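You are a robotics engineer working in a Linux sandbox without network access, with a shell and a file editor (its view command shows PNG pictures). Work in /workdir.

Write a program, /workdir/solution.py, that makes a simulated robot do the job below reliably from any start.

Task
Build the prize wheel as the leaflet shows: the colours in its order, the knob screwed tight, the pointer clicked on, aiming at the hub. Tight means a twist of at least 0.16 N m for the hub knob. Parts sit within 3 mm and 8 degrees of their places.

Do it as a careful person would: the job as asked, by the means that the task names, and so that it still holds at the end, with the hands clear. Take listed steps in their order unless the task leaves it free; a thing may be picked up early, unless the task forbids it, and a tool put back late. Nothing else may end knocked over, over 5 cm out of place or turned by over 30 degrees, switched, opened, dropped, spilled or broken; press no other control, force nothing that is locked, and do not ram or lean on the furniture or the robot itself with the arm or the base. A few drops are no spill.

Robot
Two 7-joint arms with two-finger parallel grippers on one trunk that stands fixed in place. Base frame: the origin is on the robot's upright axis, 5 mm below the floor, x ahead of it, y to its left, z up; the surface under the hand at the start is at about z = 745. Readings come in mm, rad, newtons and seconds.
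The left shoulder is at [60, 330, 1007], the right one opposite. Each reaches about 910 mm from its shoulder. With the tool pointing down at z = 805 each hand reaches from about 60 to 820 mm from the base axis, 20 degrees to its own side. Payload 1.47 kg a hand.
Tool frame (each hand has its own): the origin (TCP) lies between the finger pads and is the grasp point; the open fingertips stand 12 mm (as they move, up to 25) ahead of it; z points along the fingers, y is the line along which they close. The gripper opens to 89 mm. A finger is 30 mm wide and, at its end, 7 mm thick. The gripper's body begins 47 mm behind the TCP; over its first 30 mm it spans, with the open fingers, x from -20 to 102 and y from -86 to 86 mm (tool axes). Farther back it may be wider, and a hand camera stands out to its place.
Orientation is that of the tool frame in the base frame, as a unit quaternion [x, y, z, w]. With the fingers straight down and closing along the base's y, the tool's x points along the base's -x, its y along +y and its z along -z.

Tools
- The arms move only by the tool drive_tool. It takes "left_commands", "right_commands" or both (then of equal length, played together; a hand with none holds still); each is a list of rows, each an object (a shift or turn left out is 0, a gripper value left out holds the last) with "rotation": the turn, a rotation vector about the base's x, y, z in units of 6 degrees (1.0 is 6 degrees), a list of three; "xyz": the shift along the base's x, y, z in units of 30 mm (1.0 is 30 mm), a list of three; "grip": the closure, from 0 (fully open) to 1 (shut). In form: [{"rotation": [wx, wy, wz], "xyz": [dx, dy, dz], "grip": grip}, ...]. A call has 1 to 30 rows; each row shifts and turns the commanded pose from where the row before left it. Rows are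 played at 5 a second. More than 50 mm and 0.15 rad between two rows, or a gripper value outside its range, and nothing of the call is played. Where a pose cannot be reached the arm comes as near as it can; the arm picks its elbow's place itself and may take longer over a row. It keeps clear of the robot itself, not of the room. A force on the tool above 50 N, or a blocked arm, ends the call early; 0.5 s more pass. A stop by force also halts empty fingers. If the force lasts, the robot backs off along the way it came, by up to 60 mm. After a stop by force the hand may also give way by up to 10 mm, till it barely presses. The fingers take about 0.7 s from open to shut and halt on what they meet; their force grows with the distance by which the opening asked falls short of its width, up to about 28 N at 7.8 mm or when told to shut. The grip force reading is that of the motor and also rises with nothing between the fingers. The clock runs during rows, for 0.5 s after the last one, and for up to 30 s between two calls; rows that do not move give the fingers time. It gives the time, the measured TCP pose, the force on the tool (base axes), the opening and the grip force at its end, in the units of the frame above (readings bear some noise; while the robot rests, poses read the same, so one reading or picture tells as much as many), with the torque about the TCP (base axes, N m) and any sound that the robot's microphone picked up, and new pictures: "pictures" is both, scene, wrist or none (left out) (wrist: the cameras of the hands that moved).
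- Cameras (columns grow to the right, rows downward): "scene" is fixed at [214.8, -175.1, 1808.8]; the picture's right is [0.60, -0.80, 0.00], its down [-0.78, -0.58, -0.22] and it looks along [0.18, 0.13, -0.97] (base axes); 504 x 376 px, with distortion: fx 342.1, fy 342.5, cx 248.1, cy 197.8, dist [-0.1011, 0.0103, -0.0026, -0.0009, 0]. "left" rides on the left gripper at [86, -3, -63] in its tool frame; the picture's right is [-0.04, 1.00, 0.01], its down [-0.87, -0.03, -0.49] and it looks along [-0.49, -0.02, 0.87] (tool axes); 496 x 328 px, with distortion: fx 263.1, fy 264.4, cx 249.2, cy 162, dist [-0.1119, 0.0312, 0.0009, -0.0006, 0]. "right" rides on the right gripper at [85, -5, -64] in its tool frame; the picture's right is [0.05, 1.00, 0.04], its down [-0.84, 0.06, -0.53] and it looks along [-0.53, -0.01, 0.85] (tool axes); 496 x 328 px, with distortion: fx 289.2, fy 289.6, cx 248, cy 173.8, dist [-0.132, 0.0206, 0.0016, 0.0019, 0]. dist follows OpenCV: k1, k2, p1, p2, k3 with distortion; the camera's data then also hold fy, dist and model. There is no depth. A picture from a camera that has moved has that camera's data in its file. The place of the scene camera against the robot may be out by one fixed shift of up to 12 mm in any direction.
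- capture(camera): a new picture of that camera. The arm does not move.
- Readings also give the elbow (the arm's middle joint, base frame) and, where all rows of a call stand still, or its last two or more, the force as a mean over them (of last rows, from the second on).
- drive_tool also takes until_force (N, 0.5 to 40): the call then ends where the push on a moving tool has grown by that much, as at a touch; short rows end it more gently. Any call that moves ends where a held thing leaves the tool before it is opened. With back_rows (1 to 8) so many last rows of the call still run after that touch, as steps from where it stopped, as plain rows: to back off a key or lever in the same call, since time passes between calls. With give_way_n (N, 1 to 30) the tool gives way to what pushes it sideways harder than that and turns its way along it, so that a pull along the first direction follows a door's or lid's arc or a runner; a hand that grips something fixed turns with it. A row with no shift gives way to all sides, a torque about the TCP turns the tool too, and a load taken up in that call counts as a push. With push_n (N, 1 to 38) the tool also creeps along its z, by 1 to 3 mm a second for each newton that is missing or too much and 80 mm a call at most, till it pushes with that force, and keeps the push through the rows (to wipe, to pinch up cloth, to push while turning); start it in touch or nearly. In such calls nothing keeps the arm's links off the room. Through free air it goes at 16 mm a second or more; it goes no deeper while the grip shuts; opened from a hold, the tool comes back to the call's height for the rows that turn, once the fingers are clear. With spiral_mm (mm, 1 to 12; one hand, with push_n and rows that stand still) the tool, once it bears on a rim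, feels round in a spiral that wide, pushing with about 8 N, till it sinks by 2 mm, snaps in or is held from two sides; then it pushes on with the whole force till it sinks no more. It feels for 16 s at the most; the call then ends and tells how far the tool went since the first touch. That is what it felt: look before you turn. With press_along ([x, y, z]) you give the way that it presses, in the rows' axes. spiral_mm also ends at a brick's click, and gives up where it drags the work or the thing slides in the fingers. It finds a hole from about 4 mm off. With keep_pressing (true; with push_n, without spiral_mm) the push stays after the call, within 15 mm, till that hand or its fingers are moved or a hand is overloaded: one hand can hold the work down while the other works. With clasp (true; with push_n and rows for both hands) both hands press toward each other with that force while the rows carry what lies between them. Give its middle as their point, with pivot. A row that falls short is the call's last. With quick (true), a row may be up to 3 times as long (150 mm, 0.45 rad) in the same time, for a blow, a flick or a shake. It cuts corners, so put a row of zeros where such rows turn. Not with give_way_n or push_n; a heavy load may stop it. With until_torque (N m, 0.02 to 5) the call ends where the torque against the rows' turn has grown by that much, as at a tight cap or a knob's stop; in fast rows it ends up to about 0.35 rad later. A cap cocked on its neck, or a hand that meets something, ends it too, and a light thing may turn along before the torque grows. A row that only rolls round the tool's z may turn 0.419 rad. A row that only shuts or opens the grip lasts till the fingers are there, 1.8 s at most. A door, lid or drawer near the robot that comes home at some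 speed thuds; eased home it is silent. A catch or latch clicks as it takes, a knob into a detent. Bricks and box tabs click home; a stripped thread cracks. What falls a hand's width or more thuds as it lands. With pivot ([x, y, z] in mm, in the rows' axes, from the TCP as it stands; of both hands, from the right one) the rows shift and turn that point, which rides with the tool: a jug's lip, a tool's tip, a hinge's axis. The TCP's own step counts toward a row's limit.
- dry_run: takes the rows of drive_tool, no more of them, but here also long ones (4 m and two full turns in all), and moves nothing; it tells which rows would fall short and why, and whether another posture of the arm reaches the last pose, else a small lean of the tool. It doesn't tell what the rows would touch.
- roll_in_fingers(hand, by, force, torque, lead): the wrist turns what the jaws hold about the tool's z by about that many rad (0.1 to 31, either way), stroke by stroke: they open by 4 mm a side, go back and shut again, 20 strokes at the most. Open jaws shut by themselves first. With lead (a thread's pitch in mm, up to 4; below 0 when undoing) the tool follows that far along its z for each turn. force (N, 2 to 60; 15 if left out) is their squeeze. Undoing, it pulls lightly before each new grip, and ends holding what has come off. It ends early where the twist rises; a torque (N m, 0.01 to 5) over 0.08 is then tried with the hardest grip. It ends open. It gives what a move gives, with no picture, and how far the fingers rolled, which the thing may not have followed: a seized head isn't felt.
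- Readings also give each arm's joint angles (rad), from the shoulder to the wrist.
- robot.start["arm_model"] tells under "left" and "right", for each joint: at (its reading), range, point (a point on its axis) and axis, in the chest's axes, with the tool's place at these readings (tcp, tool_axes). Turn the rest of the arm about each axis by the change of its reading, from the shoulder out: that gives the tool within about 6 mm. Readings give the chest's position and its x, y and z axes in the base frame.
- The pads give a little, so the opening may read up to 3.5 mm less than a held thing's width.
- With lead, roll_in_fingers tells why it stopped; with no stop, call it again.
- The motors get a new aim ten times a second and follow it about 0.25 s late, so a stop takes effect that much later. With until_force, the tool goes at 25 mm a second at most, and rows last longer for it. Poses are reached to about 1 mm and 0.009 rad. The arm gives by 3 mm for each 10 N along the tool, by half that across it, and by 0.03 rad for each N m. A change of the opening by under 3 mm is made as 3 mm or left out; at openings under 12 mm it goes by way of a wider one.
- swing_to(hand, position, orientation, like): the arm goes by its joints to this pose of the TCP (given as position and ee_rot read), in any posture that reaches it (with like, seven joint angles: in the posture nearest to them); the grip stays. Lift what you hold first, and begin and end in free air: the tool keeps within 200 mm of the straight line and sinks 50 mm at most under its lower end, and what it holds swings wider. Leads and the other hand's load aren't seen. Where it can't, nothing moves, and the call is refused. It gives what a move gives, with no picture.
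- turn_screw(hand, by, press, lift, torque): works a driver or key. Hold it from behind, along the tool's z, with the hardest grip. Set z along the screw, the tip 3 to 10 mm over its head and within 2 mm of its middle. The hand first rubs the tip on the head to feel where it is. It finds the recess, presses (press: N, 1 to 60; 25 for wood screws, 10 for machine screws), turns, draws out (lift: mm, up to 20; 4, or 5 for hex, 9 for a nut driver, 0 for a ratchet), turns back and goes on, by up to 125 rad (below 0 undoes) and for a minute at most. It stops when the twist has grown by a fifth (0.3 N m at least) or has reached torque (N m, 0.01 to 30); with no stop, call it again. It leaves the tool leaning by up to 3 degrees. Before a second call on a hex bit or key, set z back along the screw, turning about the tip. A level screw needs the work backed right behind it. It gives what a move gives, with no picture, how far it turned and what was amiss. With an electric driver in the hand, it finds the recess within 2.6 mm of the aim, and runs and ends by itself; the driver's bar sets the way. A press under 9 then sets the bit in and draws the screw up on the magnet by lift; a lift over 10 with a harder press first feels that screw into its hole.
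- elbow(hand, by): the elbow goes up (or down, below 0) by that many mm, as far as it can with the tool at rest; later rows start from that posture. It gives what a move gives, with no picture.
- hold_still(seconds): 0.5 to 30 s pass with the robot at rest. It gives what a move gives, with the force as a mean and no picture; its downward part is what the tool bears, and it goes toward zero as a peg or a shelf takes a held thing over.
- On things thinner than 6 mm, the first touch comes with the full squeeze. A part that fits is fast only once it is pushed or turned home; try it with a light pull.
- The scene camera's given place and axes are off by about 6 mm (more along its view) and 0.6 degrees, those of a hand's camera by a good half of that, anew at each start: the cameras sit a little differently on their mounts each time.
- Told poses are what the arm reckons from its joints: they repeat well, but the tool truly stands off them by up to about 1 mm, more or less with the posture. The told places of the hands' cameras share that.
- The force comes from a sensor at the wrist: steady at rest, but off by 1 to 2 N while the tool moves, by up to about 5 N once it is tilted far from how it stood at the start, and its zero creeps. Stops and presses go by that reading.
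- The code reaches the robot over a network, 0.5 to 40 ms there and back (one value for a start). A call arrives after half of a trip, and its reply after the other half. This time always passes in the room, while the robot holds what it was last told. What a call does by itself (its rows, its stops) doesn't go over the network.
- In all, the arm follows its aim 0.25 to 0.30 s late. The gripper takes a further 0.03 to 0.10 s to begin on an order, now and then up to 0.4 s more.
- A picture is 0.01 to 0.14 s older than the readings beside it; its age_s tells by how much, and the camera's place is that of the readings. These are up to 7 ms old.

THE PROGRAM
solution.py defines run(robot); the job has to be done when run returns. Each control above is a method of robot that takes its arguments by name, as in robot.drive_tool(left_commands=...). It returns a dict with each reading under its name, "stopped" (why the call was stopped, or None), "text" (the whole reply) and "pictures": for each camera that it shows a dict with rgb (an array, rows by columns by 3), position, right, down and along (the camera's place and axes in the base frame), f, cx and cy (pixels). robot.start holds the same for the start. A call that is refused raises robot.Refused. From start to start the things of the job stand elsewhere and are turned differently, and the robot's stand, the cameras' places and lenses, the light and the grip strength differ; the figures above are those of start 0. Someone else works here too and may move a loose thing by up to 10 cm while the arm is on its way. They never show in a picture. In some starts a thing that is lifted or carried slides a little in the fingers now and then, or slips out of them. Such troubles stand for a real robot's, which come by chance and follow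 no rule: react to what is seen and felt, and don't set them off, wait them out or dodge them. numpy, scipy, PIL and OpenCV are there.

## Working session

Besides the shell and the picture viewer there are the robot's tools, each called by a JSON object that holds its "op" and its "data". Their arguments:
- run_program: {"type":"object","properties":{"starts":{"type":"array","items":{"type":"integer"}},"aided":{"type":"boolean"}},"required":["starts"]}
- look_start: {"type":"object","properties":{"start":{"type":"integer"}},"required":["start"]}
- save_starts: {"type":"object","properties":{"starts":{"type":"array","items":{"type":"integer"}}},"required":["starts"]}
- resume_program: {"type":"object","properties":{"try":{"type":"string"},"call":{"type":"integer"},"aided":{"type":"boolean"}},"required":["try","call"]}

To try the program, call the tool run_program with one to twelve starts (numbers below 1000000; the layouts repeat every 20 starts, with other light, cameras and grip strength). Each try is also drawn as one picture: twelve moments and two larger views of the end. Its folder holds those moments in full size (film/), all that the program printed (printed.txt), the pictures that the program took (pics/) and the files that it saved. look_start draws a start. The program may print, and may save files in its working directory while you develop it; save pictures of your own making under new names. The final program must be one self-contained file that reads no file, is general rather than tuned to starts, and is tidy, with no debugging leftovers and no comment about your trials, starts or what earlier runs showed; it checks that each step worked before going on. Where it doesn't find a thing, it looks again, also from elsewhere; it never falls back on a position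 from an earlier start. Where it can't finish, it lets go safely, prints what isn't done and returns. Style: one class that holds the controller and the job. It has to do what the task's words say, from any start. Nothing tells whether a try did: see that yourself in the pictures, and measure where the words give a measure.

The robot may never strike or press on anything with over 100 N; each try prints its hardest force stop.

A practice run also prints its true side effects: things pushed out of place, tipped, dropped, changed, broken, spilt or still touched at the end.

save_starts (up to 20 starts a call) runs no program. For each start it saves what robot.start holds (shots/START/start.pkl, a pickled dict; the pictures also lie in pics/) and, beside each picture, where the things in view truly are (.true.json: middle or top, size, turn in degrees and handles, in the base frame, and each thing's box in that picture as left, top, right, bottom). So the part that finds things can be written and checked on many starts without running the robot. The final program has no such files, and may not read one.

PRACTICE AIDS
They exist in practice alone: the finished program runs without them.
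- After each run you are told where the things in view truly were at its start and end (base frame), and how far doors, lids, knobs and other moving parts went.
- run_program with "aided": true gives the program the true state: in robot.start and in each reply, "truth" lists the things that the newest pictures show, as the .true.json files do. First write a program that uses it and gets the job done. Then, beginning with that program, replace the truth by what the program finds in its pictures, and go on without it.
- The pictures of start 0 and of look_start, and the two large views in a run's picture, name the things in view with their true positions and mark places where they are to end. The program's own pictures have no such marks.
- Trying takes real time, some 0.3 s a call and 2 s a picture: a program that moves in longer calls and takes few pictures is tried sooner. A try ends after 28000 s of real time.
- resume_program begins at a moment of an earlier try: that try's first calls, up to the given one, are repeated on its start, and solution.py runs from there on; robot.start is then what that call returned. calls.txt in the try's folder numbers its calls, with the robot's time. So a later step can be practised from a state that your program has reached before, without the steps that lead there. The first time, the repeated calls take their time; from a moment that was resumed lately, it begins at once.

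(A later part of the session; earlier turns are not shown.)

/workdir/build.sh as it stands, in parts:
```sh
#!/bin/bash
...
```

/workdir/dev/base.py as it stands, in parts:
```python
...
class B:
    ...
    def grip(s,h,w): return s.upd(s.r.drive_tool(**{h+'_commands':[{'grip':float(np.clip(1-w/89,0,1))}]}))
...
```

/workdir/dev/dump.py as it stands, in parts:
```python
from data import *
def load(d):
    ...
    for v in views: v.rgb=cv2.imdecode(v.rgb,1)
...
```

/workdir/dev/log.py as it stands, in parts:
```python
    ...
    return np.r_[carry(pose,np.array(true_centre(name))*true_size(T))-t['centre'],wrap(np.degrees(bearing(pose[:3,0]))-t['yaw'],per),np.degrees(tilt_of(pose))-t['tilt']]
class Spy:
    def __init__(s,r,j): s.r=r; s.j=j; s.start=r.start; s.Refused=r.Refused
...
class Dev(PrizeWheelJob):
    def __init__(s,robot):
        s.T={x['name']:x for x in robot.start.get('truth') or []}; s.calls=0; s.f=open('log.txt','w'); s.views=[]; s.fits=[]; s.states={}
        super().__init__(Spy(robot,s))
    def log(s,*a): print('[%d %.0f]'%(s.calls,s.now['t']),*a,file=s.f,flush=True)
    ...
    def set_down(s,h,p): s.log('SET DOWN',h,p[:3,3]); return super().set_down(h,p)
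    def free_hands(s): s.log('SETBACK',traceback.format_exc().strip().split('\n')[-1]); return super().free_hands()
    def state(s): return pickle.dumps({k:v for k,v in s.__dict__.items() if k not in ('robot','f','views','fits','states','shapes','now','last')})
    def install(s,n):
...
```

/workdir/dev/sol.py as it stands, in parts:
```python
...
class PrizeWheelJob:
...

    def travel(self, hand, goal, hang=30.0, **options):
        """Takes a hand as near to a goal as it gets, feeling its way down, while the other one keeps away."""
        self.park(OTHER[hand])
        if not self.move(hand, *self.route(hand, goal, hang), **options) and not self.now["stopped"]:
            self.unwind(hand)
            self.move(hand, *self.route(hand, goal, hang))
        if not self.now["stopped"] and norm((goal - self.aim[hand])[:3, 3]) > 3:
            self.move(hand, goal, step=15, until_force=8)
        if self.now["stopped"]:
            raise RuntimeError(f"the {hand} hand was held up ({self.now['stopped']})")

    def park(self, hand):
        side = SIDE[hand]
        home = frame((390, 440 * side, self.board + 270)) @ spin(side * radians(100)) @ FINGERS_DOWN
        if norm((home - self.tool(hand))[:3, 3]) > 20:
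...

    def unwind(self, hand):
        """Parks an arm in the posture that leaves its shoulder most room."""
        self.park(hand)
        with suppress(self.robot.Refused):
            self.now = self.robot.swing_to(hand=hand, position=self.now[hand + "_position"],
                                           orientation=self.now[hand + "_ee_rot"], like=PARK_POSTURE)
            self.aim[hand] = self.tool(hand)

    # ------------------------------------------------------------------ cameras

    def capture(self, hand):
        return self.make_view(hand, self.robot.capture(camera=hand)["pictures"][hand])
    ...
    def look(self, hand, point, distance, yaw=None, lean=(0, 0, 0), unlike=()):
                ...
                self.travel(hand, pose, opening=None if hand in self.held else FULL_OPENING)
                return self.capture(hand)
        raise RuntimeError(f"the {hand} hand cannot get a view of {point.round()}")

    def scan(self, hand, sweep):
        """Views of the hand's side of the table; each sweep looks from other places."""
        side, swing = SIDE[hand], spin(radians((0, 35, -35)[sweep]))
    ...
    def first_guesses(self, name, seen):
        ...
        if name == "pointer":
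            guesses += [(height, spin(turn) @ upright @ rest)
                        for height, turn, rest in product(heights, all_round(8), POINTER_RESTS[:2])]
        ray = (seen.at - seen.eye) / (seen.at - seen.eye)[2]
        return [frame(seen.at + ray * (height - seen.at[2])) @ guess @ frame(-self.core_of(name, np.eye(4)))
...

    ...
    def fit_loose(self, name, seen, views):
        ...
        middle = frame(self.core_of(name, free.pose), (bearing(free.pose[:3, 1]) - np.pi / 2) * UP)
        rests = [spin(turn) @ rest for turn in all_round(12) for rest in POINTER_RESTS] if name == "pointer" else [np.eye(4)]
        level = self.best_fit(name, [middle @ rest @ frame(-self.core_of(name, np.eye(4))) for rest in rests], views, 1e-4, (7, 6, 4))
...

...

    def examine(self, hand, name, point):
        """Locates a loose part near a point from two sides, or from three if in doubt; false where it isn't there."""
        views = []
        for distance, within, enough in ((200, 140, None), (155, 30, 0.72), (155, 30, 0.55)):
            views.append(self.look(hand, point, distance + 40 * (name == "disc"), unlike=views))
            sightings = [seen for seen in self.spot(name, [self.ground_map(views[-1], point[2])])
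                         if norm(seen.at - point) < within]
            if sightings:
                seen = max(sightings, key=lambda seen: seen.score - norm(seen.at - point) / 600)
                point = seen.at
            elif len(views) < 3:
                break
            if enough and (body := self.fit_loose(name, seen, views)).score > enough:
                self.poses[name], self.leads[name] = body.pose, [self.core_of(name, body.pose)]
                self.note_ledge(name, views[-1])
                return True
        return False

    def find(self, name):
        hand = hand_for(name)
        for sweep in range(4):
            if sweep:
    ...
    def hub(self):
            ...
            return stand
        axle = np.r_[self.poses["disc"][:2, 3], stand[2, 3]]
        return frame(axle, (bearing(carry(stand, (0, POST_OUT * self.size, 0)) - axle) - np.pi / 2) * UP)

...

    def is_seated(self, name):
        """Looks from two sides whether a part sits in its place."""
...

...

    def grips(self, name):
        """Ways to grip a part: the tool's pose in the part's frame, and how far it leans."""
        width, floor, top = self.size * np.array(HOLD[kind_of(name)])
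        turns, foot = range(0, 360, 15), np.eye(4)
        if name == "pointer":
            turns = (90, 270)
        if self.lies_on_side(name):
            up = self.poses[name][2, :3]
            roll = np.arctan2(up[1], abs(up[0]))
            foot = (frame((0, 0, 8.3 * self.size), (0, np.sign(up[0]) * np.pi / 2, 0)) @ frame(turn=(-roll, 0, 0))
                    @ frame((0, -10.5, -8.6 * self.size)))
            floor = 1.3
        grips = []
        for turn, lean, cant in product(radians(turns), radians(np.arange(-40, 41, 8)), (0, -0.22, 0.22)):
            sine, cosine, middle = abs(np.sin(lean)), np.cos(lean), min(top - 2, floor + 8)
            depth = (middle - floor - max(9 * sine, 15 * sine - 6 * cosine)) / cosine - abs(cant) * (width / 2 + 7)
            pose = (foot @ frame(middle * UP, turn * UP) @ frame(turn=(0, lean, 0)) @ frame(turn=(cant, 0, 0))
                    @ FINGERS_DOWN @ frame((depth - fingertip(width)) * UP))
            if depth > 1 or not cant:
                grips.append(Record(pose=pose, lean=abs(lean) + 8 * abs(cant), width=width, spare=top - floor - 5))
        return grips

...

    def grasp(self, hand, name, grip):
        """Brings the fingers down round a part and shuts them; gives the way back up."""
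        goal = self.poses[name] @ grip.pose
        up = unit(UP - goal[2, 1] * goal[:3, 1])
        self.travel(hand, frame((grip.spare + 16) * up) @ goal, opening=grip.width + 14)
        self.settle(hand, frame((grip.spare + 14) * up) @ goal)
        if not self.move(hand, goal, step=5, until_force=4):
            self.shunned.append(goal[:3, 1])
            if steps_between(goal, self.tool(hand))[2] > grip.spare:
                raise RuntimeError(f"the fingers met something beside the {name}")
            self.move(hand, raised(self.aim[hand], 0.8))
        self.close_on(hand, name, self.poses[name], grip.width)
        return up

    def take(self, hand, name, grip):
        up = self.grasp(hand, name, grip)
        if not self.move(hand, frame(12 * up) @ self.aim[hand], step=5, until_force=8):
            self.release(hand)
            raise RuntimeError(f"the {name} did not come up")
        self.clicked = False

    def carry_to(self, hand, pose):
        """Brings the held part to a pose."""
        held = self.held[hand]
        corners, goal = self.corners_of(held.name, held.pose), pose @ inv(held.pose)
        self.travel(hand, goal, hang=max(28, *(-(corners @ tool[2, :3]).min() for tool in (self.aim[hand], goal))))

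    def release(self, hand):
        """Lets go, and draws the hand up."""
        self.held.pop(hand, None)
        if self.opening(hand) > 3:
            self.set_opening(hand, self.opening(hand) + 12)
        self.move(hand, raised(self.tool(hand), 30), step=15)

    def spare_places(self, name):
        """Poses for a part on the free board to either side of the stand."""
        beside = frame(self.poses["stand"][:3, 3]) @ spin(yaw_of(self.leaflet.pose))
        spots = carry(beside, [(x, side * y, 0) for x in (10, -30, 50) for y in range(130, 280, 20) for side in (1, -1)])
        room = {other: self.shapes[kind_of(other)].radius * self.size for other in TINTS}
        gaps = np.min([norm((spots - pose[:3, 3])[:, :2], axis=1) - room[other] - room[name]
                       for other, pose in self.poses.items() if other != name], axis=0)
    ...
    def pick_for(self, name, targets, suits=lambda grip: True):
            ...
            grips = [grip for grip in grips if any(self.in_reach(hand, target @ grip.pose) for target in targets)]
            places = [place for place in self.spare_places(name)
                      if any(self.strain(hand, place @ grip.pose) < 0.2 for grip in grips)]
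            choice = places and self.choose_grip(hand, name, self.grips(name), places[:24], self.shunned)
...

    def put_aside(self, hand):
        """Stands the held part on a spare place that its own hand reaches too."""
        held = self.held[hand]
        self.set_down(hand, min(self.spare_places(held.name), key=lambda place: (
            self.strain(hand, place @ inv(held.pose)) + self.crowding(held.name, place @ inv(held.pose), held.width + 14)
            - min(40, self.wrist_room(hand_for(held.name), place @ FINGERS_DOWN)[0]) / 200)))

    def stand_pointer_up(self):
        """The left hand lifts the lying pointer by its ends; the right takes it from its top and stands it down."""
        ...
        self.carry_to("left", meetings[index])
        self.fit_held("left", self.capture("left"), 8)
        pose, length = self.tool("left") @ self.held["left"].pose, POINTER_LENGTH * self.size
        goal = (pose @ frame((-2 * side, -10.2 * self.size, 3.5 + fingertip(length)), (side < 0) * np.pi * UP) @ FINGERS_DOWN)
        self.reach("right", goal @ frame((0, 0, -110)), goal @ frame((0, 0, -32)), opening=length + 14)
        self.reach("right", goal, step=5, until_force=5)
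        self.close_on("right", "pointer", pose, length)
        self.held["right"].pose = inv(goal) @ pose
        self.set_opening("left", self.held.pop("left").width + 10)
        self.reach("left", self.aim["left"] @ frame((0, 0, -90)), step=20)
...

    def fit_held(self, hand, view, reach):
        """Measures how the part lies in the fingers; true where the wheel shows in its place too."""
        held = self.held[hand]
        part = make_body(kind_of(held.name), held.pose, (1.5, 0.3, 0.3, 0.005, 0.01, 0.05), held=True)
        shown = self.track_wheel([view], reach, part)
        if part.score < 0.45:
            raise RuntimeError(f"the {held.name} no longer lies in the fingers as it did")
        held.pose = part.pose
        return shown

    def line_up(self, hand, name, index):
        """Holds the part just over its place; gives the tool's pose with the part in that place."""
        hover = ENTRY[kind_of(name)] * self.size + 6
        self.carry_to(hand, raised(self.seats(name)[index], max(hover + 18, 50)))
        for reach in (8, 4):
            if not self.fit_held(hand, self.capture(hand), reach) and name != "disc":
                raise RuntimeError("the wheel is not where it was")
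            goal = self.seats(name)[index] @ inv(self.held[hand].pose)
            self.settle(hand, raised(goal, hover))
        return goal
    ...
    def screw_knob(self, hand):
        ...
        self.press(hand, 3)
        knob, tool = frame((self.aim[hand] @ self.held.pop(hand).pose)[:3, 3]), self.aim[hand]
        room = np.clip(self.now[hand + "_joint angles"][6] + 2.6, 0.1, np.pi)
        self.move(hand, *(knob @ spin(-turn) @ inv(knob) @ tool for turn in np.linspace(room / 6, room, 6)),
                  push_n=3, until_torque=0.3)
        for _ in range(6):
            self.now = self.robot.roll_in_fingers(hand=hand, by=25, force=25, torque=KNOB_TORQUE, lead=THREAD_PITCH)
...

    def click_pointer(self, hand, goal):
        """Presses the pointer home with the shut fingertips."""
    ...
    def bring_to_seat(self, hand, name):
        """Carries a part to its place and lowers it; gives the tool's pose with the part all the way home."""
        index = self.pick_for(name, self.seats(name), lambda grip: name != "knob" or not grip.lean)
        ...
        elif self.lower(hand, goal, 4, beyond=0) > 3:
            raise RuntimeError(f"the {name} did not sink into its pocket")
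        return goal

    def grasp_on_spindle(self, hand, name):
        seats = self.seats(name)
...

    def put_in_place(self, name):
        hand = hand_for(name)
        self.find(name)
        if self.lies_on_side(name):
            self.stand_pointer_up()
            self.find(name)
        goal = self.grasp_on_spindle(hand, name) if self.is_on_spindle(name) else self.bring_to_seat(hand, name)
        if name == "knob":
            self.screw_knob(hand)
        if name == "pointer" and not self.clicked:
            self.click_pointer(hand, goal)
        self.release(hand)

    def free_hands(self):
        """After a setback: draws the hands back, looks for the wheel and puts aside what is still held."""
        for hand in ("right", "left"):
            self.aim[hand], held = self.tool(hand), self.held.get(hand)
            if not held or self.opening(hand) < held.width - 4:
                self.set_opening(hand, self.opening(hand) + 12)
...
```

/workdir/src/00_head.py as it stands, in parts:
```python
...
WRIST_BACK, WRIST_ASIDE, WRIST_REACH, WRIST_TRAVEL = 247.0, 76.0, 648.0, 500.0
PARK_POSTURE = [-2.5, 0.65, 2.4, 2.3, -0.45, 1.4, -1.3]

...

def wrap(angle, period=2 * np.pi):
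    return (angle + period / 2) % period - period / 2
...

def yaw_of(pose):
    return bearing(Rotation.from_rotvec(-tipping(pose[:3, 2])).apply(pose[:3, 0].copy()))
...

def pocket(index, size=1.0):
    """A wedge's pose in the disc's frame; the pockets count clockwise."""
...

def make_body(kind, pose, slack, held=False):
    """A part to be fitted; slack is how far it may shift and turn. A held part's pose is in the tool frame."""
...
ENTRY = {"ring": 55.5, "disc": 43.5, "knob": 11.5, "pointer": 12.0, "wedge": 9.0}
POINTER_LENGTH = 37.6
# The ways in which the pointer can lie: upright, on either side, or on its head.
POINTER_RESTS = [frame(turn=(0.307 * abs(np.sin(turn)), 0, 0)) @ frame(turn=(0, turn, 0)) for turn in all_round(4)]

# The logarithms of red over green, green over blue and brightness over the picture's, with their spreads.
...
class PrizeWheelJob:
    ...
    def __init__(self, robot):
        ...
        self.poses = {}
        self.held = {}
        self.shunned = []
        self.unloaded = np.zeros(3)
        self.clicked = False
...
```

```bash
cd /workdir; ./py - <<'EOF'
from ed import *
sub('00','PARK_POSTURE = [-2.5, 0.65, 2.4, 2.3, -0.45, 1.4, -1.3]','PARK_POSTURE, JOINT_END = [0.3, -0.52, -0.5, 2.3, -0.25, 1.31, -1.48], 2.85',
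'''        self.held = {}
''','''        self.held = {}
        self.vacated = {kind: [] for kind in KIT}
''')
method('10','travel','''
    def travel(self, hand, goal, hang=30.0, **options):
        """Takes a hand as near to a goal as it gets, feeling its way down, while the other one keeps away."""
        self.park(OTHER[hand])
        arrived = self.move(hand, *self.route(hand, goal, hang), **options)
        wound_up = np.abs(self.now[hand + "_joint angles"][:5:2]).max() > JOINT_END
        if not self.now["stopped"] and (wound_up or not arrived):
            self.unwind(hand)
            self.move(hand, *self.route(hand, goal, hang))
        if not self.now["stopped"] and norm((goal - self.aim[hand])[:3, 3]) > 3:
            self.move(hand, goal, step=15, until_force=8)
        if self.now["stopped"]:
            raise RuntimeError(f"the {hand} hand was held up ({self.now['stopped']})")
''')
method('10','unwind','''
    def unwind(self, hand):
        """Parks an arm with its elbow up, from where its joints have most room."""
        self.park(hand)
        self.now = self.robot.elbow(hand=hand, by=200)
        if np.abs(np.subtract(self.now[hand + "_joint angles"], PARK_POSTURE)).max() > 1.5:
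            with suppress(self.robot.Refused):
                self.now = self.robot.swing_to(hand=hand, position=self.now[hand + "_position"],
                                               orientation=self.now[hand + "_ee_rot"], like=PARK_POSTURE)
        self.aim[hand] = self.tool(hand)
''')
sub('60','''                self.capture(hand)
                self.park(hand)
            for hand in SIDE:
                self.unwind(hand)
''','''                self.capture(hand)
                self.unwind(hand)
''')
method('50','examine','''
    def examine(self, hand, name, point):
        """Locates a loose part near a point from two sides, or from three if in doubt; false where it isn't there."""
        views, extra = [], 40 * (name == "disc")
        for distance, within in ((200, 140), (155, 30)):
            views.append(self.look(hand, point, distance + extra, unlike=views))
            sightings = [seen for seen in self.spot(name, [self.ground_map(views[-1], point[2])])
                         if norm(seen.at - point) < within]
            if not sightings:
                return False
            seen = max(sightings, key=lambda seen: seen.score - norm(seen.at - point) / 600)
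            point = seen.at
        body = self.fit_loose(name, seen, views)
        if body.score < 0.72:
            body = self.fit_loose(name, seen, [*views, self.look(hand, point, 155 + extra, unlike=views)])
        if body.score < 0.58:
            return False
        self.poses[name], self.leads[name] = body.pose, [self.core_of(name, body.pose)]
        self.note_ledge(name, views[-1])
        return True
''')
method('60','is_seated','''
    def inspect(self, name):
        """Looks at a part's place from two sides and measures the part there; false where it doesn't show."""
        views, parts = [], []
        point = (self.seats(name)[0][:3, 3] + carry(self.poses["stand"], (0, 30, 50))) / 2
        for _ in range(2):
            views.append(self.look(hand_for(name), point, 190, unlike=views))
        for turn, reach in product((-0.4, 0.4, 0) if name == "pointer" else (0,), (8, 4)):
            parts.append(make_body(kind_of(name), self.seats(name)[0] @ spin(turn), (3, 3, 3, 0.04, 0.04, 0.1)))
            self.track_wheel(views, reach, parts[-1])
        part = max(parts, key=lambda part: part.score)
        self.poses[name], self.leads[name] = part.pose, [self.core_of(name, part.pose)]
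        return part.score > 0.55

    def turn_off_seat(self, name):
        return yaw_of(inv(self.seats(name)[0]) @ self.poses[name])

    def is_seated(self, name):
        if not self.inspect(name):
            return False
        pose, seat = self.poses[name], self.seats(name)[0]
        shift = norm(self.core_of(name, pose) - self.core_of(name, seat))
        rise = abs(self.corners_of(name, pose) - self.corners_of(name, seat))[:, 2].max()
        return max(shift, rise) < SEAT_TOLERANCE and (name in PERIOD or abs(self.turn_off_seat(name)) < TURN_TOLERANCE)
''')
method('60','grasp','''
    def grasp(self, hand, name, grip):
        """Brings the fingers down round a part, narrower if they meet something, and shuts them; gives the way up."""
        goal = self.poses[name] @ grip.pose
        up = unit(UP - goal[2, 1] * goal[:3, 1])
        self.travel(hand, frame((grip.spare + 16) * up) @ goal, opening=grip.width + 14)
        self.settle(hand, frame((grip.spare + 14) * up) @ goal)
        self.move(hand, goal, step=5, until_force=4)
        if (self.tool(hand) - goal)[2, 3] > 3:
            self.shunned.append(goal[:3, 1])
            self.set_opening(hand, grip.width + 6)
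            self.move(hand, goal, step=5, until_force=4)
        if (self.tool(hand) - goal)[2, 3] > grip.spare:
            raise RuntimeError(f"the fingers met something beside the {name}")
        if self.now["stopped"]:
            self.move(hand, raised(self.aim[hand], 0.8))
        self.close_on(hand, name, self.poses[name], grip.width)
        return up
''')
method('60','take','''
    def take(self, hand, name, grip):
        pose = self.poses[name]
        up = self.grasp(hand, name, grip)
        if not self.move(hand, frame(12 * up) @ self.aim[hand], step=5, until_force=8):
            self.release(hand)
            raise RuntimeError(f"the {name} did not come up")
        if tilt_of(pose) < 0.05 and pose[2, 3] < self.board + 4:
            self.vacated[kind_of(name)].append(np.r_[self.core_of(name, pose)[:2], pose[2, 3]])
        self.clicked = False

    def grip_in_place(self, hand, name):
        choice = self.choose_grip(hand, name, [grip for grip in self.grips(name) if name != "knob" or not grip.lean],
                                  [self.poses[name]])
        if not choice:
            raise RuntimeError(f"the {name} sits out of reach")
        return choice[0]

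    def turn_in_place(self, name, pivot, angle):
        """Takes hold of a part on the wheel and turns it about an upright axis."""
        hand, pose = hand_for(name), self.poses[name]
        self.grasp(hand, name, self.grip_in_place(hand, name))
        self.poses[name] = pose
        self.move(hand, *arc(self.aim[hand], pivot, angle), until_force=6)
        self.release(hand)
''')
sub('00','''def wrap(''','''def arc(pose, pivot, angle):
    """Poses on the way as a pose turns about the upright axis through another's origin."""
    return [frame(pivot[:3, 3], turn * UP) @ frame(-pivot[:3, 3]) @ pose for turn in np.linspace(0, angle, 7)[1:]]


def wrap(''')
method('60','spare_places','''
    def spare_places(self, hand, name):
        """Free poses for a part that a hand and its own hand reach: beside the stand, or where its like lay."""
        beside, kind = frame(self.poses["stand"][:3, 3]) @ spin(yaw_of(self.leaflet.pose)), kind_of(name)
        spots = carry(beside, [(x, side * y, 0) for x in (10, -30, 50) for y in range(135, 280, 20) for side in (1, -1)])
        outline, core = self.size * self.shapes[kind].at[::3], self.core_of(name, np.eye(4)) * (1, 1, 0)

        def cost(place):
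            short = sum(max(0, 40 - self.wrist_room(arm, place @ FINGERS_DOWN)[0]) for arm in (hand, hand_for(name)))
            return short / 5 + max(0, 14 - self.gap_to_parts(carry(place, outline), but=name))

        return sorted((frame(spot, turn * UP) @ frame(-core) for spot in [*spots, *self.vacated[kind]]
                       for turn in all_round(8)), key=cost)[:32]
''')
sub('60','for place in self.spare_places(name)\n','for place in self.spare_places(hand, name)\n')
method('60','put_aside','''
    def put_aside(self, hand):
        """Lays the held part on a spare place, on the face that is turned away from the hand."""
        held = self.held[hand]
        rest = min(rests(held.name, self.size), key=lambda rest: tilt_of(rest @ inv(held.pose) @ FINGERS_DOWN))
        self.set_down(hand, min(self.spare_places(hand, held.name) @ rest, key=lambda place: (
            self.strain(hand, place @ inv(held.pose)) + self.crowding(held.name, place @ inv(held.pose), held.width + 14))))
''')
method('60','fit_held','''
    def fit_held(self, hand, view, reach):
        """Measures how the part lies in the fingers, where it may have slid; true where the wheel shows too."""
        held, kind = self.held[hand], kind_of(self.held[hand].name)
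        firm, sag = (1.5, 0.3, 0.3, 0.005, 0.01, 0.05), 0.14 if kind == "wedge" else 0.01
        behind = list(self.wheel_bodies().values())
        stayed = self.fit([make_body(kind, held.pose, firm, held=True)], [view], 8, behind)
        guesses = [frame((20 + slide) * UP, (0, tilt, 0)) @ frame(-20 * UP) @ held.pose
                   for slide in (2, 5, 8) for tilt in (0, -sag, sag)]
        slid = max((self.fit([make_body(kind, pose, (0.2, 0.3, 4, 0.005, sag, 0.1), held=True)], [view], 9, behind)
                    for pose in guesses), key=lambda body: body.score)
        moved = norm((stayed.pose - held.pose)[:3, 3]) > 2 and (slid.pose - held.pose)[2, 3] > 0
        part = make_body(kind, slid.pose if slid.score > stayed.score + (-0.05 if moved else 0.1) else held.pose, firm, held=True)
        shown = self.track_wheel([view], reach, part)
        if part.score < 0.45:
            raise RuntimeError(f"the {held.name} no longer lies in the fingers as it did")
        held.pose = part.pose
        return shown
''')
sub('60','''        knob, tool = frame((self.aim[hand] @ self.held.pop(hand).pose)[:3, 3]), self.aim[hand]
        room = np.clip(self.now[hand + "_joint angles"][6] + 2.6, 0.1, np.pi)
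        self.move(hand, *(knob @ spin(-turn) @ inv(knob) @ tool for turn in np.linspace(room / 6, room, 6)),
                  push_n=3, until_torque=0.3)
''','''        knob, room = self.aim[hand] @ self.held.pop(hand).pose, self.now[hand + "_joint angles"][6] + JOINT_END
        self.move(hand, *arc(self.aim[hand], knob, -np.clip(room, 0.1, np.pi)), push_n=3, until_torque=0.3)
''')
method('60','click_pointer','''
    def aim_pointer(self):
        """Turns the pointer on its pin until it aims at the hub."""
        for _ in range(4):
            if not (self.inspect("pointer") and self.is_on_spindle("pointer")):
                raise RuntimeError("the pointer is not on its pin")
            if abs(self.turn_off_seat("pointer")) < TURN_TOLERANCE / 2:
                return
            self.turn_in_place("pointer", self.poses["pointer"], -self.turn_off_seat("pointer"))
        raise RuntimeError("the pointer does not aim at the hub")

    def click_pointer(self, hand):
        """Presses the pointer home with the shut fingertips."""
        pose = self.poses["pointer"]
        attitude = steps_of(pose @ self.grip_in_place(hand, "pointer").pose)[3:]
        above = frame(carry(pose, (HOLD["pointer"][2] * self.size + 7) * UP), attitude) @ frame(-fingertip(0) * UP)
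        self.travel(hand, above, opening=0)
        self.settle(hand, above)
        self.press(hand, PRESS_LIMIT)
        self.release(hand)
        if not self.clicked:
            raise RuntimeError("the pointer did not click")
''')
method('60','grasp_on_spindle','')
sub('60','''"""Carries a part to its place and lowers it; gives the tool's pose with the part all the way home."""''','''"""Carries a part to its place and lowers it."""''',
'''did not sink into its pocket")
        return goal
''','''did not sink into its pocket")
''')
method('60','put_in_place','''
    def put_in_place(self, name):
        hand = hand_for(name)
        self.find(name)
        if self.lies_on_side(name):
            self.stand_pointer_up()
            self.find(name)
        if not self.is_on_spindle(name):
            self.bring_to_seat(hand, name)
        elif name == "knob":
            self.grasp(hand, name, self.grip_in_place(hand, name))
        if name == "knob":
            self.screw_knob(hand)
        self.release(hand)
        if name == "pointer":
            self.aim_pointer()
            self.click_pointer(hand)
''')
sub('00','''def pocket(''','''def rests(name, size):
    """The poses in which a part can lie on a level top at the origin."""
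    if name != "pointer":
        return [np.eye(4)]
    return [raised(rest, CORE_HEIGHT * size) @ frame(-CORE_HEIGHT * size * UP) for rest in POINTER_RESTS]


def pocket(''')
sub('dev/log.py',"s.log('SETBACK',traceback.format_exc().strip().split('\\n')[-1]); ","","class Spy:","def print(*a,**k):\n    import builtins; builtins.print(*a,**k)\n    if 'file' not in k: JOB[0].log('SETBACK' if 'is built' not in str(a[0]) else 'DONE',*a)\nJOB=[None]\nclass Spy:","s.states={}\n","s.states={}; JOB[0]=s\n")
EOF
cat > dev/resume.py <<'EOF'

def resumed(robot,d,name):
    j=Dev(robot); S=pickle.load(open(f'/workdir/runs/{d}/dump.pkl','rb'))
    st=pickle.loads(S[2][name] if name else S[3]); st.pop('calls'); st.pop('aim'); j.__dict__.update(st); j.note_built(j.built.pop())
    return j
EOF
cat > dev/e8.py <<'EOF'

def run(robot):
    j=resumed(robot,'020_start4','pointer'); j.clicked=True
    j.leads['pointer']=[j.core_of('pointer',j.seats('pointer')[0])]
    try:
        j.install('pointer')
        j.unwind('left'); j.now=robot.drive_tool(left_commands=[{'grip':1}])
        try: j.robot.swing_to(hand='left',position=j.now['left_position'],orientation=j.now['left_ee_rot'],like=[-2.5, 0.65, 2.4, 2.3, -0.45, 1.4, -1.3])
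        except robot.Refused as e: print(e)
    finally: j.dump()
EOF
./build.sh dev/log.py dev/resume.py dev/e8.py
```

```text
(no output)
```

{"op": "resume_program", "data": {"try": "020_start4", "call": 367, "aided": true}}

```text
start 4: the program crashed; ended at 1288 s after 378 calls; force stops 0; side effects: none; picture: runs/021_start4/film.png
truly, at the start (base frame, mm): wheel stand middle [549.0, 132.0, 790.0], turned -102.0 degrees; bearing ring middle [583.0, 295.0, 761.0], turned -128.0 degrees; wheel disc middle [385.0, 405.0, 770.0], turned -68.0 degrees; blue prize wedge middle [650.0, -174.0, 768.0], turned -61.0 degrees; purple prize wedge middle [749.0, -137.0, 758.0], turned 100.0 degrees; yellow prize wedge middle [417.0, -245.0, 768.0], turned -15.0 degrees; orange prize wedge middle [615.0, -74.0, 768.0], turned -167.0 degrees; green prize wedge middle [532.0, -192.0, 768.0], turned 142.0 degrees; red prize wedge middle [448.0, -68.0, 768.0], turned 4.0 degrees; hub knob middle [607.0, 368.0, 766.0], turned 102.0 degrees; wheel pointer middle [641.0, 220.0, 764.0], turned 144.0 degrees; wheel parts board middle [508.0, 113.0, 750.0], turned -82.0 degrees; wheel leaflet middle [790.0, 227.0, 873.0], turned -88.0 degrees
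truly, at the end (base frame, mm): wheel stand middle [550.0, 132.0, 790.0], turned -102.0 degrees; wheel disc middle [525.0, 137.0, 799.0], turned -41.0 degrees; blue prize wedge middle [574.0, 128.0, 801.0], turned -101.0 degrees; purple prize wedge middle [542.0, 91.0, 801.0], turned -161.0 degrees; yellow prize wedge middle [493.0, 100.0, 801.0], turned 138.0 degrees; orange prize wedge middle [476.0, 148.0, 801.0], turned 79.0 degrees; green prize wedge middle [509.0, 185.0, 801.0], turned 19.0 degrees; red prize wedge middle [558.0, 175.0, 801.0], turned -41.0 degrees; hub knob middle [525.0, 137.0, 825.0], turned 121.0 degrees; wheel pointer middle [620.0, 121.0, 807.0], turned -120.0 degrees; wheel parts board middle [508.0, 113.0, 750.0], turned -82.0 degrees; wheel leaflet middle [790.0, 227.0, 873.0], turned -88.0 degrees
the pointer does not aim at the hub
the pointer does not aim at the hub
the pointer does not aim at the hub
the pointer does not aim at the hub
the pointer does not aim at the hub
the pointer does not aim at the hub
Traceback (most recent call last):
  File "solution.py", line 1423, in run
    j.install('pointer')
    ~~~~~~~~~^^^^^^^^^^^
  File "solution.py", line 1405, in install
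    s.cur=n; s.log('== install',n); s.states[n]=s.state(); super().install(n)
                                                           ~~~~~~~~~~~~~~~^^^
  File "solution.py", line 1315, in install
    raise RuntimeError(f"the {name} could not be fitted")
RuntimeError: the pointer could not be fitted
```

```bash
cd /workdir && head -44 runs/021_start4/log.txt | grep -v "until_force': 8" | cut -c1-175
```

```text
[0 700] == install pointer
[4 706] loose pointer f0 0.76 tilt 0 [ 1.   1.   0.7 -0.5  0. ]
[10 717] seat pointer f1 d [1.5 0.8 1.4 0.7 0.7 4. ] | pointer 0.81 n171 [ 1.1  1.2  1.8 -0.1  1. ] | stand 0.72 n135 [ 0.2 -2.1  0.6  0.4  0. ] | disc 0.80 n1715 [ 1.6  0.9 -
[10 717] seat pointer f2 d [0.2 1.6 1.6 0.6 0.7 5. ] | pointer 0.81 n171 [ 1.2  1.3  1.8 -0.1  0.9] | stand 0.71 n136 [ 0.4 -1.6  0.5  0.   0. ] | disc 0.80 n1719 [ 1.8  0.9 -
[10 717] seat pointer f3 d [ 0.3  1.3  1.3 -0.1 -0.3 -1.7] | pointer 0.60 n158 [-0.1 -5.4  1.3 38.9  0.3] | stand 0.69 n140 [ 0.5 -1.3  0.4 -0.1  0. ] | disc 0.79 n1722 [ 1.8 
[10 717] seat pointer f4 d [ 0.4  1.2  1.4  0.5 -0.4 -1.1] | pointer 0.60 n158 [-0.1 -5.6  1.1 39.6  0.6] | stand 0.67 n139 [ 0.5 -1.3  0.3 -0.1  0. ] | disc 0.79 n1722 [1.8 0
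[10 717] seat pointer f5 d [ 0.2  1.2  1.5 -0.6 -0.3 -4.3] | pointer 0.58 n159 [ 0.2 -1.   1.1 13.5  0.7] | stand 0.68 n141 [ 0.5 -1.3  0.2 -0.2  0. ] | disc 0.79 n1719 [1.8 0
[10 717] seat pointer f6 d [ 0.3  1.3  1.6  0.3 -0.3  4.8] | pointer 0.60 n157 [-0.2 -2.6  1.2 22.5  0.4] | stand 0.66 n140 [ 0.6 -1.2  0.  -0.3  0. ] | disc 0.79 n1719 [1.8 0
[14 725]     drive_tool left {'until_force': 4} [630.4, 114.7, 827.6] F [0.7, 0.1, 0.1] M -0.01 w 30.8 []
[16 728]     drive_tool left {'until_force': 6} [630.2, 114.7, 828.6] F [0.7, 0.7, 0.0] M -0.15 w 16.7 []
[22 736] seat pointer f7 d [0.  1.4 1.2 1.1 0.6 4.9] | pointer 0.81 n156 [ 1.1  0.1  0.9 -0.2  1.3] | stand 0.77 n127 [ 0.9  0.4  0.4 -0.7  0. ] | disc 0.80 n1700 [ 1.8  0.9 -
[22 736] seat pointer f8 d [-0.2  0.3  0.9  0.3  0.8  4.7] | pointer 0.82 n157 [1.1 0.1 0.9 0.1 0.9] | stand 0.78 n126 [ 0.9  0.2  0.6 -0.5  0. ] | disc 0.80 n1700 [ 1.7  0.9 
[22 736] seat pointer f9 d [-0.2 -0.   0.3 -1.5  0.6 -0.7] | pointer 0.61 n171 [-0.2 -6.7  0.5 40.7  1.6] | stand 0.77 n125 [ 0.9  0.3  0.8 -0.5  0. ] | disc 0.80 n1701 [ 1.7 
[22 736] seat pointer f10 d [-0.2 -0.1  0.  -1.6  0.4  1.2] | pointer 0.60 n172 [-0.1 -7.1  0.5 42.5  1.6] | stand 0.77 n125 [ 0.9  0.3  1.  -0.5  0. ] | disc 0.80 n1703 [ 1.7
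[22 736] seat pointer f11 d [-0.2 -0.1 -0.  -2.1  0.4 -7.8] | pointer 0.62 n156 [ 0.3 -1.5  0.4 10.6  2.2] | stand 0.78 n125 [ 0.9  0.3  1.1 -0.5  0. ] | disc 0.80 n1697 [ 1.7
[22 736] seat pointer f12 d [-0.1 -0.1 -0.2 -2.   0.2  0.8] | pointer 0.60 n157 [-0.1 -3.   0.4 19.3  2. ] | stand 0.78 n125 [ 0.9  0.3  1.2 -0.5  0. ] | disc 0.80 n1698 [ 1.7
[26 743]     drive_tool left {'until_force': 4} [629.7, 115.2, 827.0] F [0.6, 0.3, 0.3] M -0.01 w 30.8 []
[28 746]     drive_tool left {'until_force': 6} [629.7, 115.1, 827.2] F [0.7, 0.2, 0.1] M -0.23 w 16.7 []
[34 755] seat pointer f13 d [-0.1  0.4  0.5  0.6  0.3  4.4] | pointer 0.84 n157 [ 1.2  0.3  1.3 -0.   0.7] | stand 0.81 n124 [ 0.9  0.5  1.4 -0.5  0. ] | disc 0.81 n1703 [ 1.8
[34 755] seat pointer f14 d [-0.1  0.3  0.3  0.7  0.3  4.4] | pointer 0.83 n157 [ 1.2  0.3  1.3 -0.   0.8] | stand 0.80 n121 [ 0.9  0.6  1.6 -0.6  0. ] | disc 0.81 n1703 [ 1.8
[34 755] seat pointer f15 d [-0.   0.   0.1 -0.3 -0.3  2.8] | pointer 0.60 n169 [ 0.  -7.2  1.1 44.3  0.5] | stand 0.78 n126 [ 0.9  0.6  1.6 -0.6  0. ] | disc 0.80 n1707 [ 1.8
[34 755] seat pointer f16 d [ 0.   0.   0.  -0.3 -0.4  2.7] | pointer 0.60 n169 [ 0.  -7.2  1.1 44.1  0.5] | stand 0.78 n126 [ 0.9  0.6  1.7 -0.6  0. ] | disc 0.80 n1706 [ 1.8
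[34 755] seat pointer f17 d [-0.1 -0.1 -0.3 -1.4 -0.2 -5.2] | pointer 0.59 n157 [ 0.2 -1.9  0.8 13.4  1.4] | stand 0.78 n124 [ 0.9  0.7  1.8 -0.6  0. ] | disc 0.80 n1702 [ 1.8
[34 755] seat pointer f18 d [-0.   0.1  0.   0.3 -0.1  1.1] | pointer 0.58 n157 [-0.  -2.9  1.3 19.6  0.3] | stand 0.78 n126 [ 1.   0.6  1.8 -0.6  0. ] | disc 0.80 n1699 [ 1.8
[38 762]     drive_tool left {'until_force': 4} [629.7, 114.3, 828.0] F [0.8, 0.2, 0.1] M -0.01 w 30.8 []
[40 765]     drive_tool left {'until_force': 6} [631.1, 114.6, 828.1] F [0.7, 0.5, 0.1] M -0.21 w 16.7 []
[46 773] seat pointer f19 d [-0.   0.4 -0.   0.8  0.4  4.3] | pointer 0.82 n156 [ 1.3  0.5  1.4 -0.1  0.9] | stand 0.76 n124 [ 1.1  0.6  1.9 -0.5  0. ] | disc 0.81 n1701 [ 1.9
[46 773] seat pointer f20 d [-0.2  0.4 -0.1  0.9  0.6  4.4] | pointer 0.82 n156 [ 1.3  0.5  1.5 -0.1  1. ] | stand 0.79 n118 [ 1.1  0.8  1.9 -0.6  0. ] | disc 0.80 n1701 [ 1.9
[46 773] seat pointer f21 d [-0.1  0.  -0.4 -0.2  0.2  0.4] | pointer 0.61 n157 [ 0.  -6.6  1.1 41.8  0.3] | stand 0.76 n125 [ 1.1  0.8  1.9 -0.6  0. ] | disc 0.80 n1704 [ 1.9
[46 773] seat pointer f22 d [-0.1  0.1 -0.2  0.   0.4  0.7] | pointer 0.61 n157 [ 0.1 -6.6  1.2 42.1  0.4] | stand 0.76 n124 [ 1.1  0.9  1.9 -0.6  0. ] | disc 0.80 n1706 [ 1.9
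[46 773] seat pointer f23 d [-0.1 -0.1 -0.4 -1.4  0.2 -6.6] | pointer 0.58 n156 [ 0.4 -1.4  0.9 12.   1.4] | stand 0.76 n126 [ 1.1  0.9  1.9 -0.6  0. ] | disc 0.80 n1698 [ 1.9
[46 773] seat pointer f24 d [-0.1  0.1 -0.   0.2  0.3  3.6] | pointer 0.58 n155 [ 0.  -3.1  1.4 22.1  0.4] | stand 0.76 n124 [ 1.1  0.9  1.9 -0.6  0. ] | disc 0.80 n1698 [ 1.9
[51 781]     drive_tool left {'until_force': 4} [630.3, 114.7, 828.0] F [0.7, 0.3, -0.1] M -0.01 w 30.8 []
[53 784]     drive_tool left {'until_force': 6} [630.7, 115.0, 827.9] F [0.7, 0.6, 0.0] M -0.24 w 16.7 []
[55 788] SETBACK the pointer does not aim at the hub
[57 789]     drive_tool right {'until_force': 15} [388.8, -440.1, 1094.0] F [-0.1, 0.3, 0.5] M 0.0 w 88.9 []
[59 794]     drive_tool left {'until_force': 15} [629.4, 114.9, 927.6] F [0.9, 0.2, -0.3] M -0.01 w 40.5 []
[59 797] FIND WHEEL left
[62 800] seat pointer f25 d [ 1.7 -0.7  0.   0.   0.  -0.2] | stand 0.56 n95 [ 1.5  0.1  1.9 -0.6  0. ] | disc 0.81 n860 [ 1.8  0.6 -0.1  0.3  0.4]
[62 800] seat pointer f26 d [-0.  -0.1  0.   0.   0.   0.1] | stand 0.56 n95 [ 1.6 -0.1  2.  -0.5  0. ] | disc 0.81 n863 [ 2.   0.6 -0.1  0.3  0.4]
```

```bash
cd /workdir; ./py - <<'EOF'
from ed import *
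sub('00','''def rests(name, size):
    """The poses in which a part can lie on a level top at the origin."""
    if name != "pointer":
        return [np.eye(4)]
    return [raised(rest, CORE_HEIGHT * size) @ frame(-CORE_HEIGHT * size * UP) for rest in POINTER_RESTS]


''','',
'''# The ways in which the pointer can lie: upright, on either side, or on its head.
POINTER_RESTS = [frame(turn=(0.307 * abs(np.sin(turn)), 0, 0)) @ frame(turn=(0, turn, 0)) for turn in all_round(4)]
''','''# The ways in which the small parts can lie: upright, on their side, or on their head.
ROLLS = [frame(turn=(0, turn, 0)) for turn in all_round(4)]
RESTS = {"ring": ROLLS[:2], "knob": ROLLS[:3], "pointer": [frame(turn=(0.307 * abs(roll[0, 2]), 0, 0)) @ roll for roll in ROLLS]}
''')
sub('50','''        if name == "pointer":
            guesses += [(height, spin(turn) @ upright @ rest)
                        for height, turn, rest in product(heights, all_round(8), POINTER_RESTS[:2])]
''','''        guesses += [(height, spin(turn) @ upright @ rest)
                    for height, turn, rest in product(heights, all_round(8), RESTS.get(name, [])[:2])]
''','''[spin(turn) @ rest for turn in all_round(12) for rest in POINTER_RESTS] if name == "pointer" else [np.eye(4)]''',
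'''[spin(turn) @ rest for turn in all_round(12) for rest in RESTS[name]] if name in RESTS else [np.eye(4)]''')
sub('60','self.poses["disc"][:2, 3], stand[2, 3]]','self.poses["disc"][:2, 3], self.board]')
method('60','grips','''
    def grips(self, name):
        """Ways to grip a part: the tool's pose and the point between the pads, both in the part's frame."""
        width, floor, top = self.size * np.array(HOLD[kind_of(name)])
        turns, foot = (90, 270) if name == "pointer" else range(0, 360, 15), np.eye(4)
        if name == "pointer" and quarter_turns(self.poses[name]):
            up = self.poses[name][2, :3]
            roll = np.arctan2(up[1], abs(up[0]))
            foot = (frame((0, 0, 8.3 * self.size), (0, np.sign(up[0]) * np.pi / 2, 0)) @ frame(turn=(-roll, 0, 0))
                    @ frame((0, -10.5, -8.6 * self.size)))
            floor = 1.3
        grips, height = [], min(top - 2, floor + 8)
        for turn, lean, cant in product(radians(turns), radians(np.arange(-40, 41, 8)), (0, -0.22, 0.22)):
            sine, cosine = abs(np.sin(lean)), np.cos(lean)
            depth = (height - floor - max(9 * sine, 15 * sine - 6 * cosine)) / cosine - abs(cant) * (width / 2 + 7)
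            hold = foot @ frame(height * UP, turn * UP) @ frame(turn=(0, lean, 0)) @ frame(turn=(cant, 0, 0))
            if depth > 1 or not cant:
                grips.append(make_grip(hold, depth, width, abs(lean) + 8 * abs(cant), top - floor - 5))
        return grips
''')
sub('00','''def make_body(''','''def make_grip(hold, depth, width, lean=0.0, spare=3.0):
    """A grip down the z of a frame, with the fingertips some depth past its origin; they may stop short by spare."""
    pose = hold @ FINGERS_DOWN @ frame((depth - fingertip(width)) * UP)
    return Record(pose=pose, middle=hold[:3, 3], width=width, lean=lean, spare=spare)


def make_body(''','''def yaw_of(''','''def quarter_turns(pose):
    """0 for a part that stands upright, 1 for one on its side, 2 for one on its head."""
    return round(tilt_of(pose) / radians(95))


def yaw_of(''')
method('60','lies_on_side','')
method('60','close_on','''
    def close_on(self, hand, name, pose, grip):
        """Shuts the fingers on a part, which then lies centred and square between them."""
        self.set_opening(hand, 0)
        if abs(self.opening(hand) - grip.width + 0.8) > 3:
            raise RuntimeError(f"the fingers shut to {self.opening(hand)} mm, which is not the {name}")
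        inside = inv(self.tool(hand)) @ pose
        middle, axis = carry(inside, grip.middle), inside[:3, 2]
        square = (0, np.sign(axis[1]), 0) if abs(axis[1]) > 0.7 else unit(axis * (1, 0, 1))
        inside = frame(middle * (1, 0, 1), np.cross(axis, square)) @ frame(-middle) @ inside
        self.held[hand] = Record(name=name, pose=inside, width=self.opening(hand))
        self.poses.pop(name, None)
''')
sub('60','self.close_on(hand, name, self.poses[name], grip.width)','self.close_on(hand, name, self.poses[name], grip)')
method('60','put_aside','''
    def resting(self, name, attitude):
        """A part's pose when it rests on a level top at the origin."""
        return raised(attitude, -self.corners_of(name, attitude)[:, 2].min())

    def put_aside(self, hand):
        """Lays the held part on a spare place, on the face that is turned away from the hand."""
        held = self.held[hand]
        rest = min(RESTS.get(held.name, ROLLS[:1]), key=lambda rest: tilt_of(rest @ inv(held.pose) @ FINGERS_DOWN))
        self.set_down(hand, min(self.spare_places(hand, held.name) @ self.resting(held.name, rest), key=lambda place: (
            self.strain(hand, place @ inv(held.pose)) + self.crowding(held.name, place @ inv(held.pose), held.width + 14))))

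    def tip_over(self, hand, name):
        """Turns a part that lies on the wrong face by most of a quarter turn; it settles by the rest."""
        pose, width, middle = self.poses[name], HOLD[name][0], (0, 0, np.mean(HOLD[name][1:]))
        heading = bearing(-pose[:3, 2])
        if name == "pointer":
            heading, width, middle = bearing(pose[:3, 0]), POINTER_LENGTH, POINTER_MIDDLE
        level = inv(pose) @ frame(carry(pose, self.size * np.array(middle)), heading * UP)
        grips = [make_grip(level @ frame(turn=(0, -lean, 0)) @ spin(turn), 3, width * self.size)
                 for lean in radians(np.arange(15, 56, 5)) for turn in (0, np.pi)]
        places = self.spare_places(hand, name) @ self.resting(name, frame(turn=(0, radians(72), 0)) @ inv(level))
        choice = self.choose_grip(hand, name, grips, places)
        if choice:
            self.take(hand, name, choice[0])
            self.set_down(hand, places[choice[1]])
            return
        grips += [make_grip(level @ frame(turn=(0, lean, 0)) @ spin(turn), 3, width * self.size)
                  for lean in radians(np.arange(-10, 41, 10)) for turn in (0, np.pi)]
        self.take(hand, name, self.grip_in_place(hand, name, grips))
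        self.put_aside(hand)
''')
method('60','grip_in_place','''
    def grip_in_place(self, hand, name, grips=None):
        choice = self.choose_grip(hand, name, grips or self.grips(name), [self.poses[name]])
        if not choice:
            raise RuntimeError(f"the {name} lies out of reach")
        return choice[0]
''')
sub('00','POINTER_LENGTH = 37.6','POINTER_LENGTH, POINTER_MIDDLE = 37.6, (0, -10.2, 9.0)')
sub('60','''        pose, length = self.tool("left") @ self.held["left"].pose, POINTER_LENGTH * self.size
        goal = (pose @ frame((-2 * side, -10.2 * self.size, 3.5 + fingertip(length)), (side < 0) * np.pi * UP) @ FINGERS_DOWN)
        self.reach("right", goal @ frame((0, 0, -110)), goal @ frame((0, 0, -32)), opening=length + 14)
        self.reach("right", goal, step=5, until_force=5)
        self.close_on("right", "pointer", pose, length)
        self.held["right"].pose = inv(goal) @ pose
''','''        hold = frame(self.size * np.add(POINTER_MIDDLE, (-2 * side, 0, 0)), (side < 0) * np.pi * UP)
        pose, grip = self.tool("left") @ self.held["left"].pose, make_grip(hold, 5.5, POINTER_LENGTH * self.size)
        goal = pose @ grip.pose
        self.reach("right", goal @ frame((0, 0, -110)), goal @ frame((0, 0, -32)), opening=grip.width + 14)
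        self.reach("right", goal, step=5, until_force=5)
        self.close_on("right", "pointer", pose, grip)
''')
method('60','put_in_place','''
    def align_disc(self):
        """Turns the disc by a peg until the first colour lies at the pointer's post."""
        for _ in range(5):
            turn = -np.clip(self.turn_off_seat("disc"), -1, 1)
            if abs(turn) < 0.75 * TURN_TOLERANCE:
                return
            nearest = min(self.order, key=lambda colour: norm(self.poses[colour][:3, 3] - self.shoulder["right"]))
            self.turn_in_place(nearest, self.hub(), turn)
            self.poses["disc"] = self.poses["disc"] @ spin(turn)
            self.find_wheel("right")

    def find_upright(self, hand, name):
        """Finds a part and, if it lies on another face, stands it up."""
        for _ in range(5):
            self.find(name)
            if name not in RESTS or not quarter_turns(self.poses[name]):
                return
            if name == "pointer" and quarter_turns(self.poses[name]) == 1:
                self.stand_pointer_up()
            else:
                self.tip_over(hand, name)
        raise RuntimeError(f"the {name} does not stand upright")

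    def put_in_place(self, name):
        hand = hand_for(name)
        if name == "pointer":
            self.align_disc()
        self.find_upright(hand, name)
        if not self.is_on_spindle(name):
            self.bring_to_seat(hand, name)
        elif name == "knob":
            self.grasp(hand, name, self.grip_in_place(hand, name, [grip for grip in self.grips(name) if not grip.lean]))
        if name == "knob":
            self.screw_knob(hand)
        self.release(hand)
        if name == "pointer" and not self.clicked:
            self.aim_pointer()
            self.click_pointer(hand)
''')
EOF
./build.sh dev/log.py; ./py tmp/redo.py; ./py tmp/t.py
```

```text
017_start5 38 True 1 0.81 [ 0.16  0.46  0.32 -3.05  0.54] [] -97.0 3.0s
017_start5 40 True 1 0.90 [ 0.11  0.08  0.23 -0.59 -0.  ] [] -97.0 3.1s
017_start5 43 True 1 0.85 [-0.27  0.17 -0.31 -0.62 -0.  ] [] -97.0 3.2s
017_start5 46 True 1 0.88 [-0.41  0.43 -0.53 -0.78 -0.  ] [] -97.0 3.1s
017_start5 49 True 1 0.84 [-0.22  0.07 -0.6  -0.51 -0.  ] [] -97.0 3.1s
017_start5 52 True 1 0.88 [-0.17  0.14 -0.41 -0.46 -0.  ] [] -97.0 3.2s
017_start11 2 True 1 0.87 [-0.66 -0.32  0.89 -0.    0.  ] [np.float64(-13.360929186433802)] -102.0 1.7s
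017_start17 15 True 1 0.75 [-0.16  0.17  1.43 -0.   -0.  ] [] -86.0 2.2s
017_start4 18 True 1 0.80 [ 0.8  -0.59  1.35 -0.39  0.28] [] -82.0 2.1s
016_start2 2 True 1 0.85 [-0.32  0.71 -1.55 -3.72  1.  ] [] -99.0 2.6s
016_start2 3 True 1 0.84 [ 0.92  0.82 -0.67 -3.78  1.  ] [] -99.0 2.6s
016_start2 5 True 1 0.85 [ 0.56  1.16 -1.   -0.18  0.  ] [] -99.0 2.5s
21 pointer 0.8305183694626525 [-0.37  0.26  0.27 -0.17 -1.7 ] -9.175291860158469
22 pointer 0.8032006288973649 [-0.3  -0.16  0.52 -4.23  1.  ] 17.589722499734012
25 pointer 0.831816880087891 [ 0.06  0.93 -0.72 -5.19  1.  ] 17.58980874164412
29 ring 0.8275302637892942 [ 0.03 -0.48  0.16  0.   -0.71] -4.3754891595139505
30 pointer 0.9092545307574895 [-0.23  0.01  0.26  0.45 -0.83] -9.616455662272545
32 knob 0.8867468786659265 [ 0.23 -0.03 -0.26  0.    1.41] -21.24117896736386
37 pointer 0.8621251859798874 [-0.04  0.79 -0.79  4.99  1.  ] 17.589682266547523
38 ring 0.8523121948243523 [-0.41  1.14  0.43  0.    0.38] -28.860274848064012
42 pointer 0.8416549586631931 [-0.38  0.51 -0.67 -3.56  1.  ] 17.589738875330355
```

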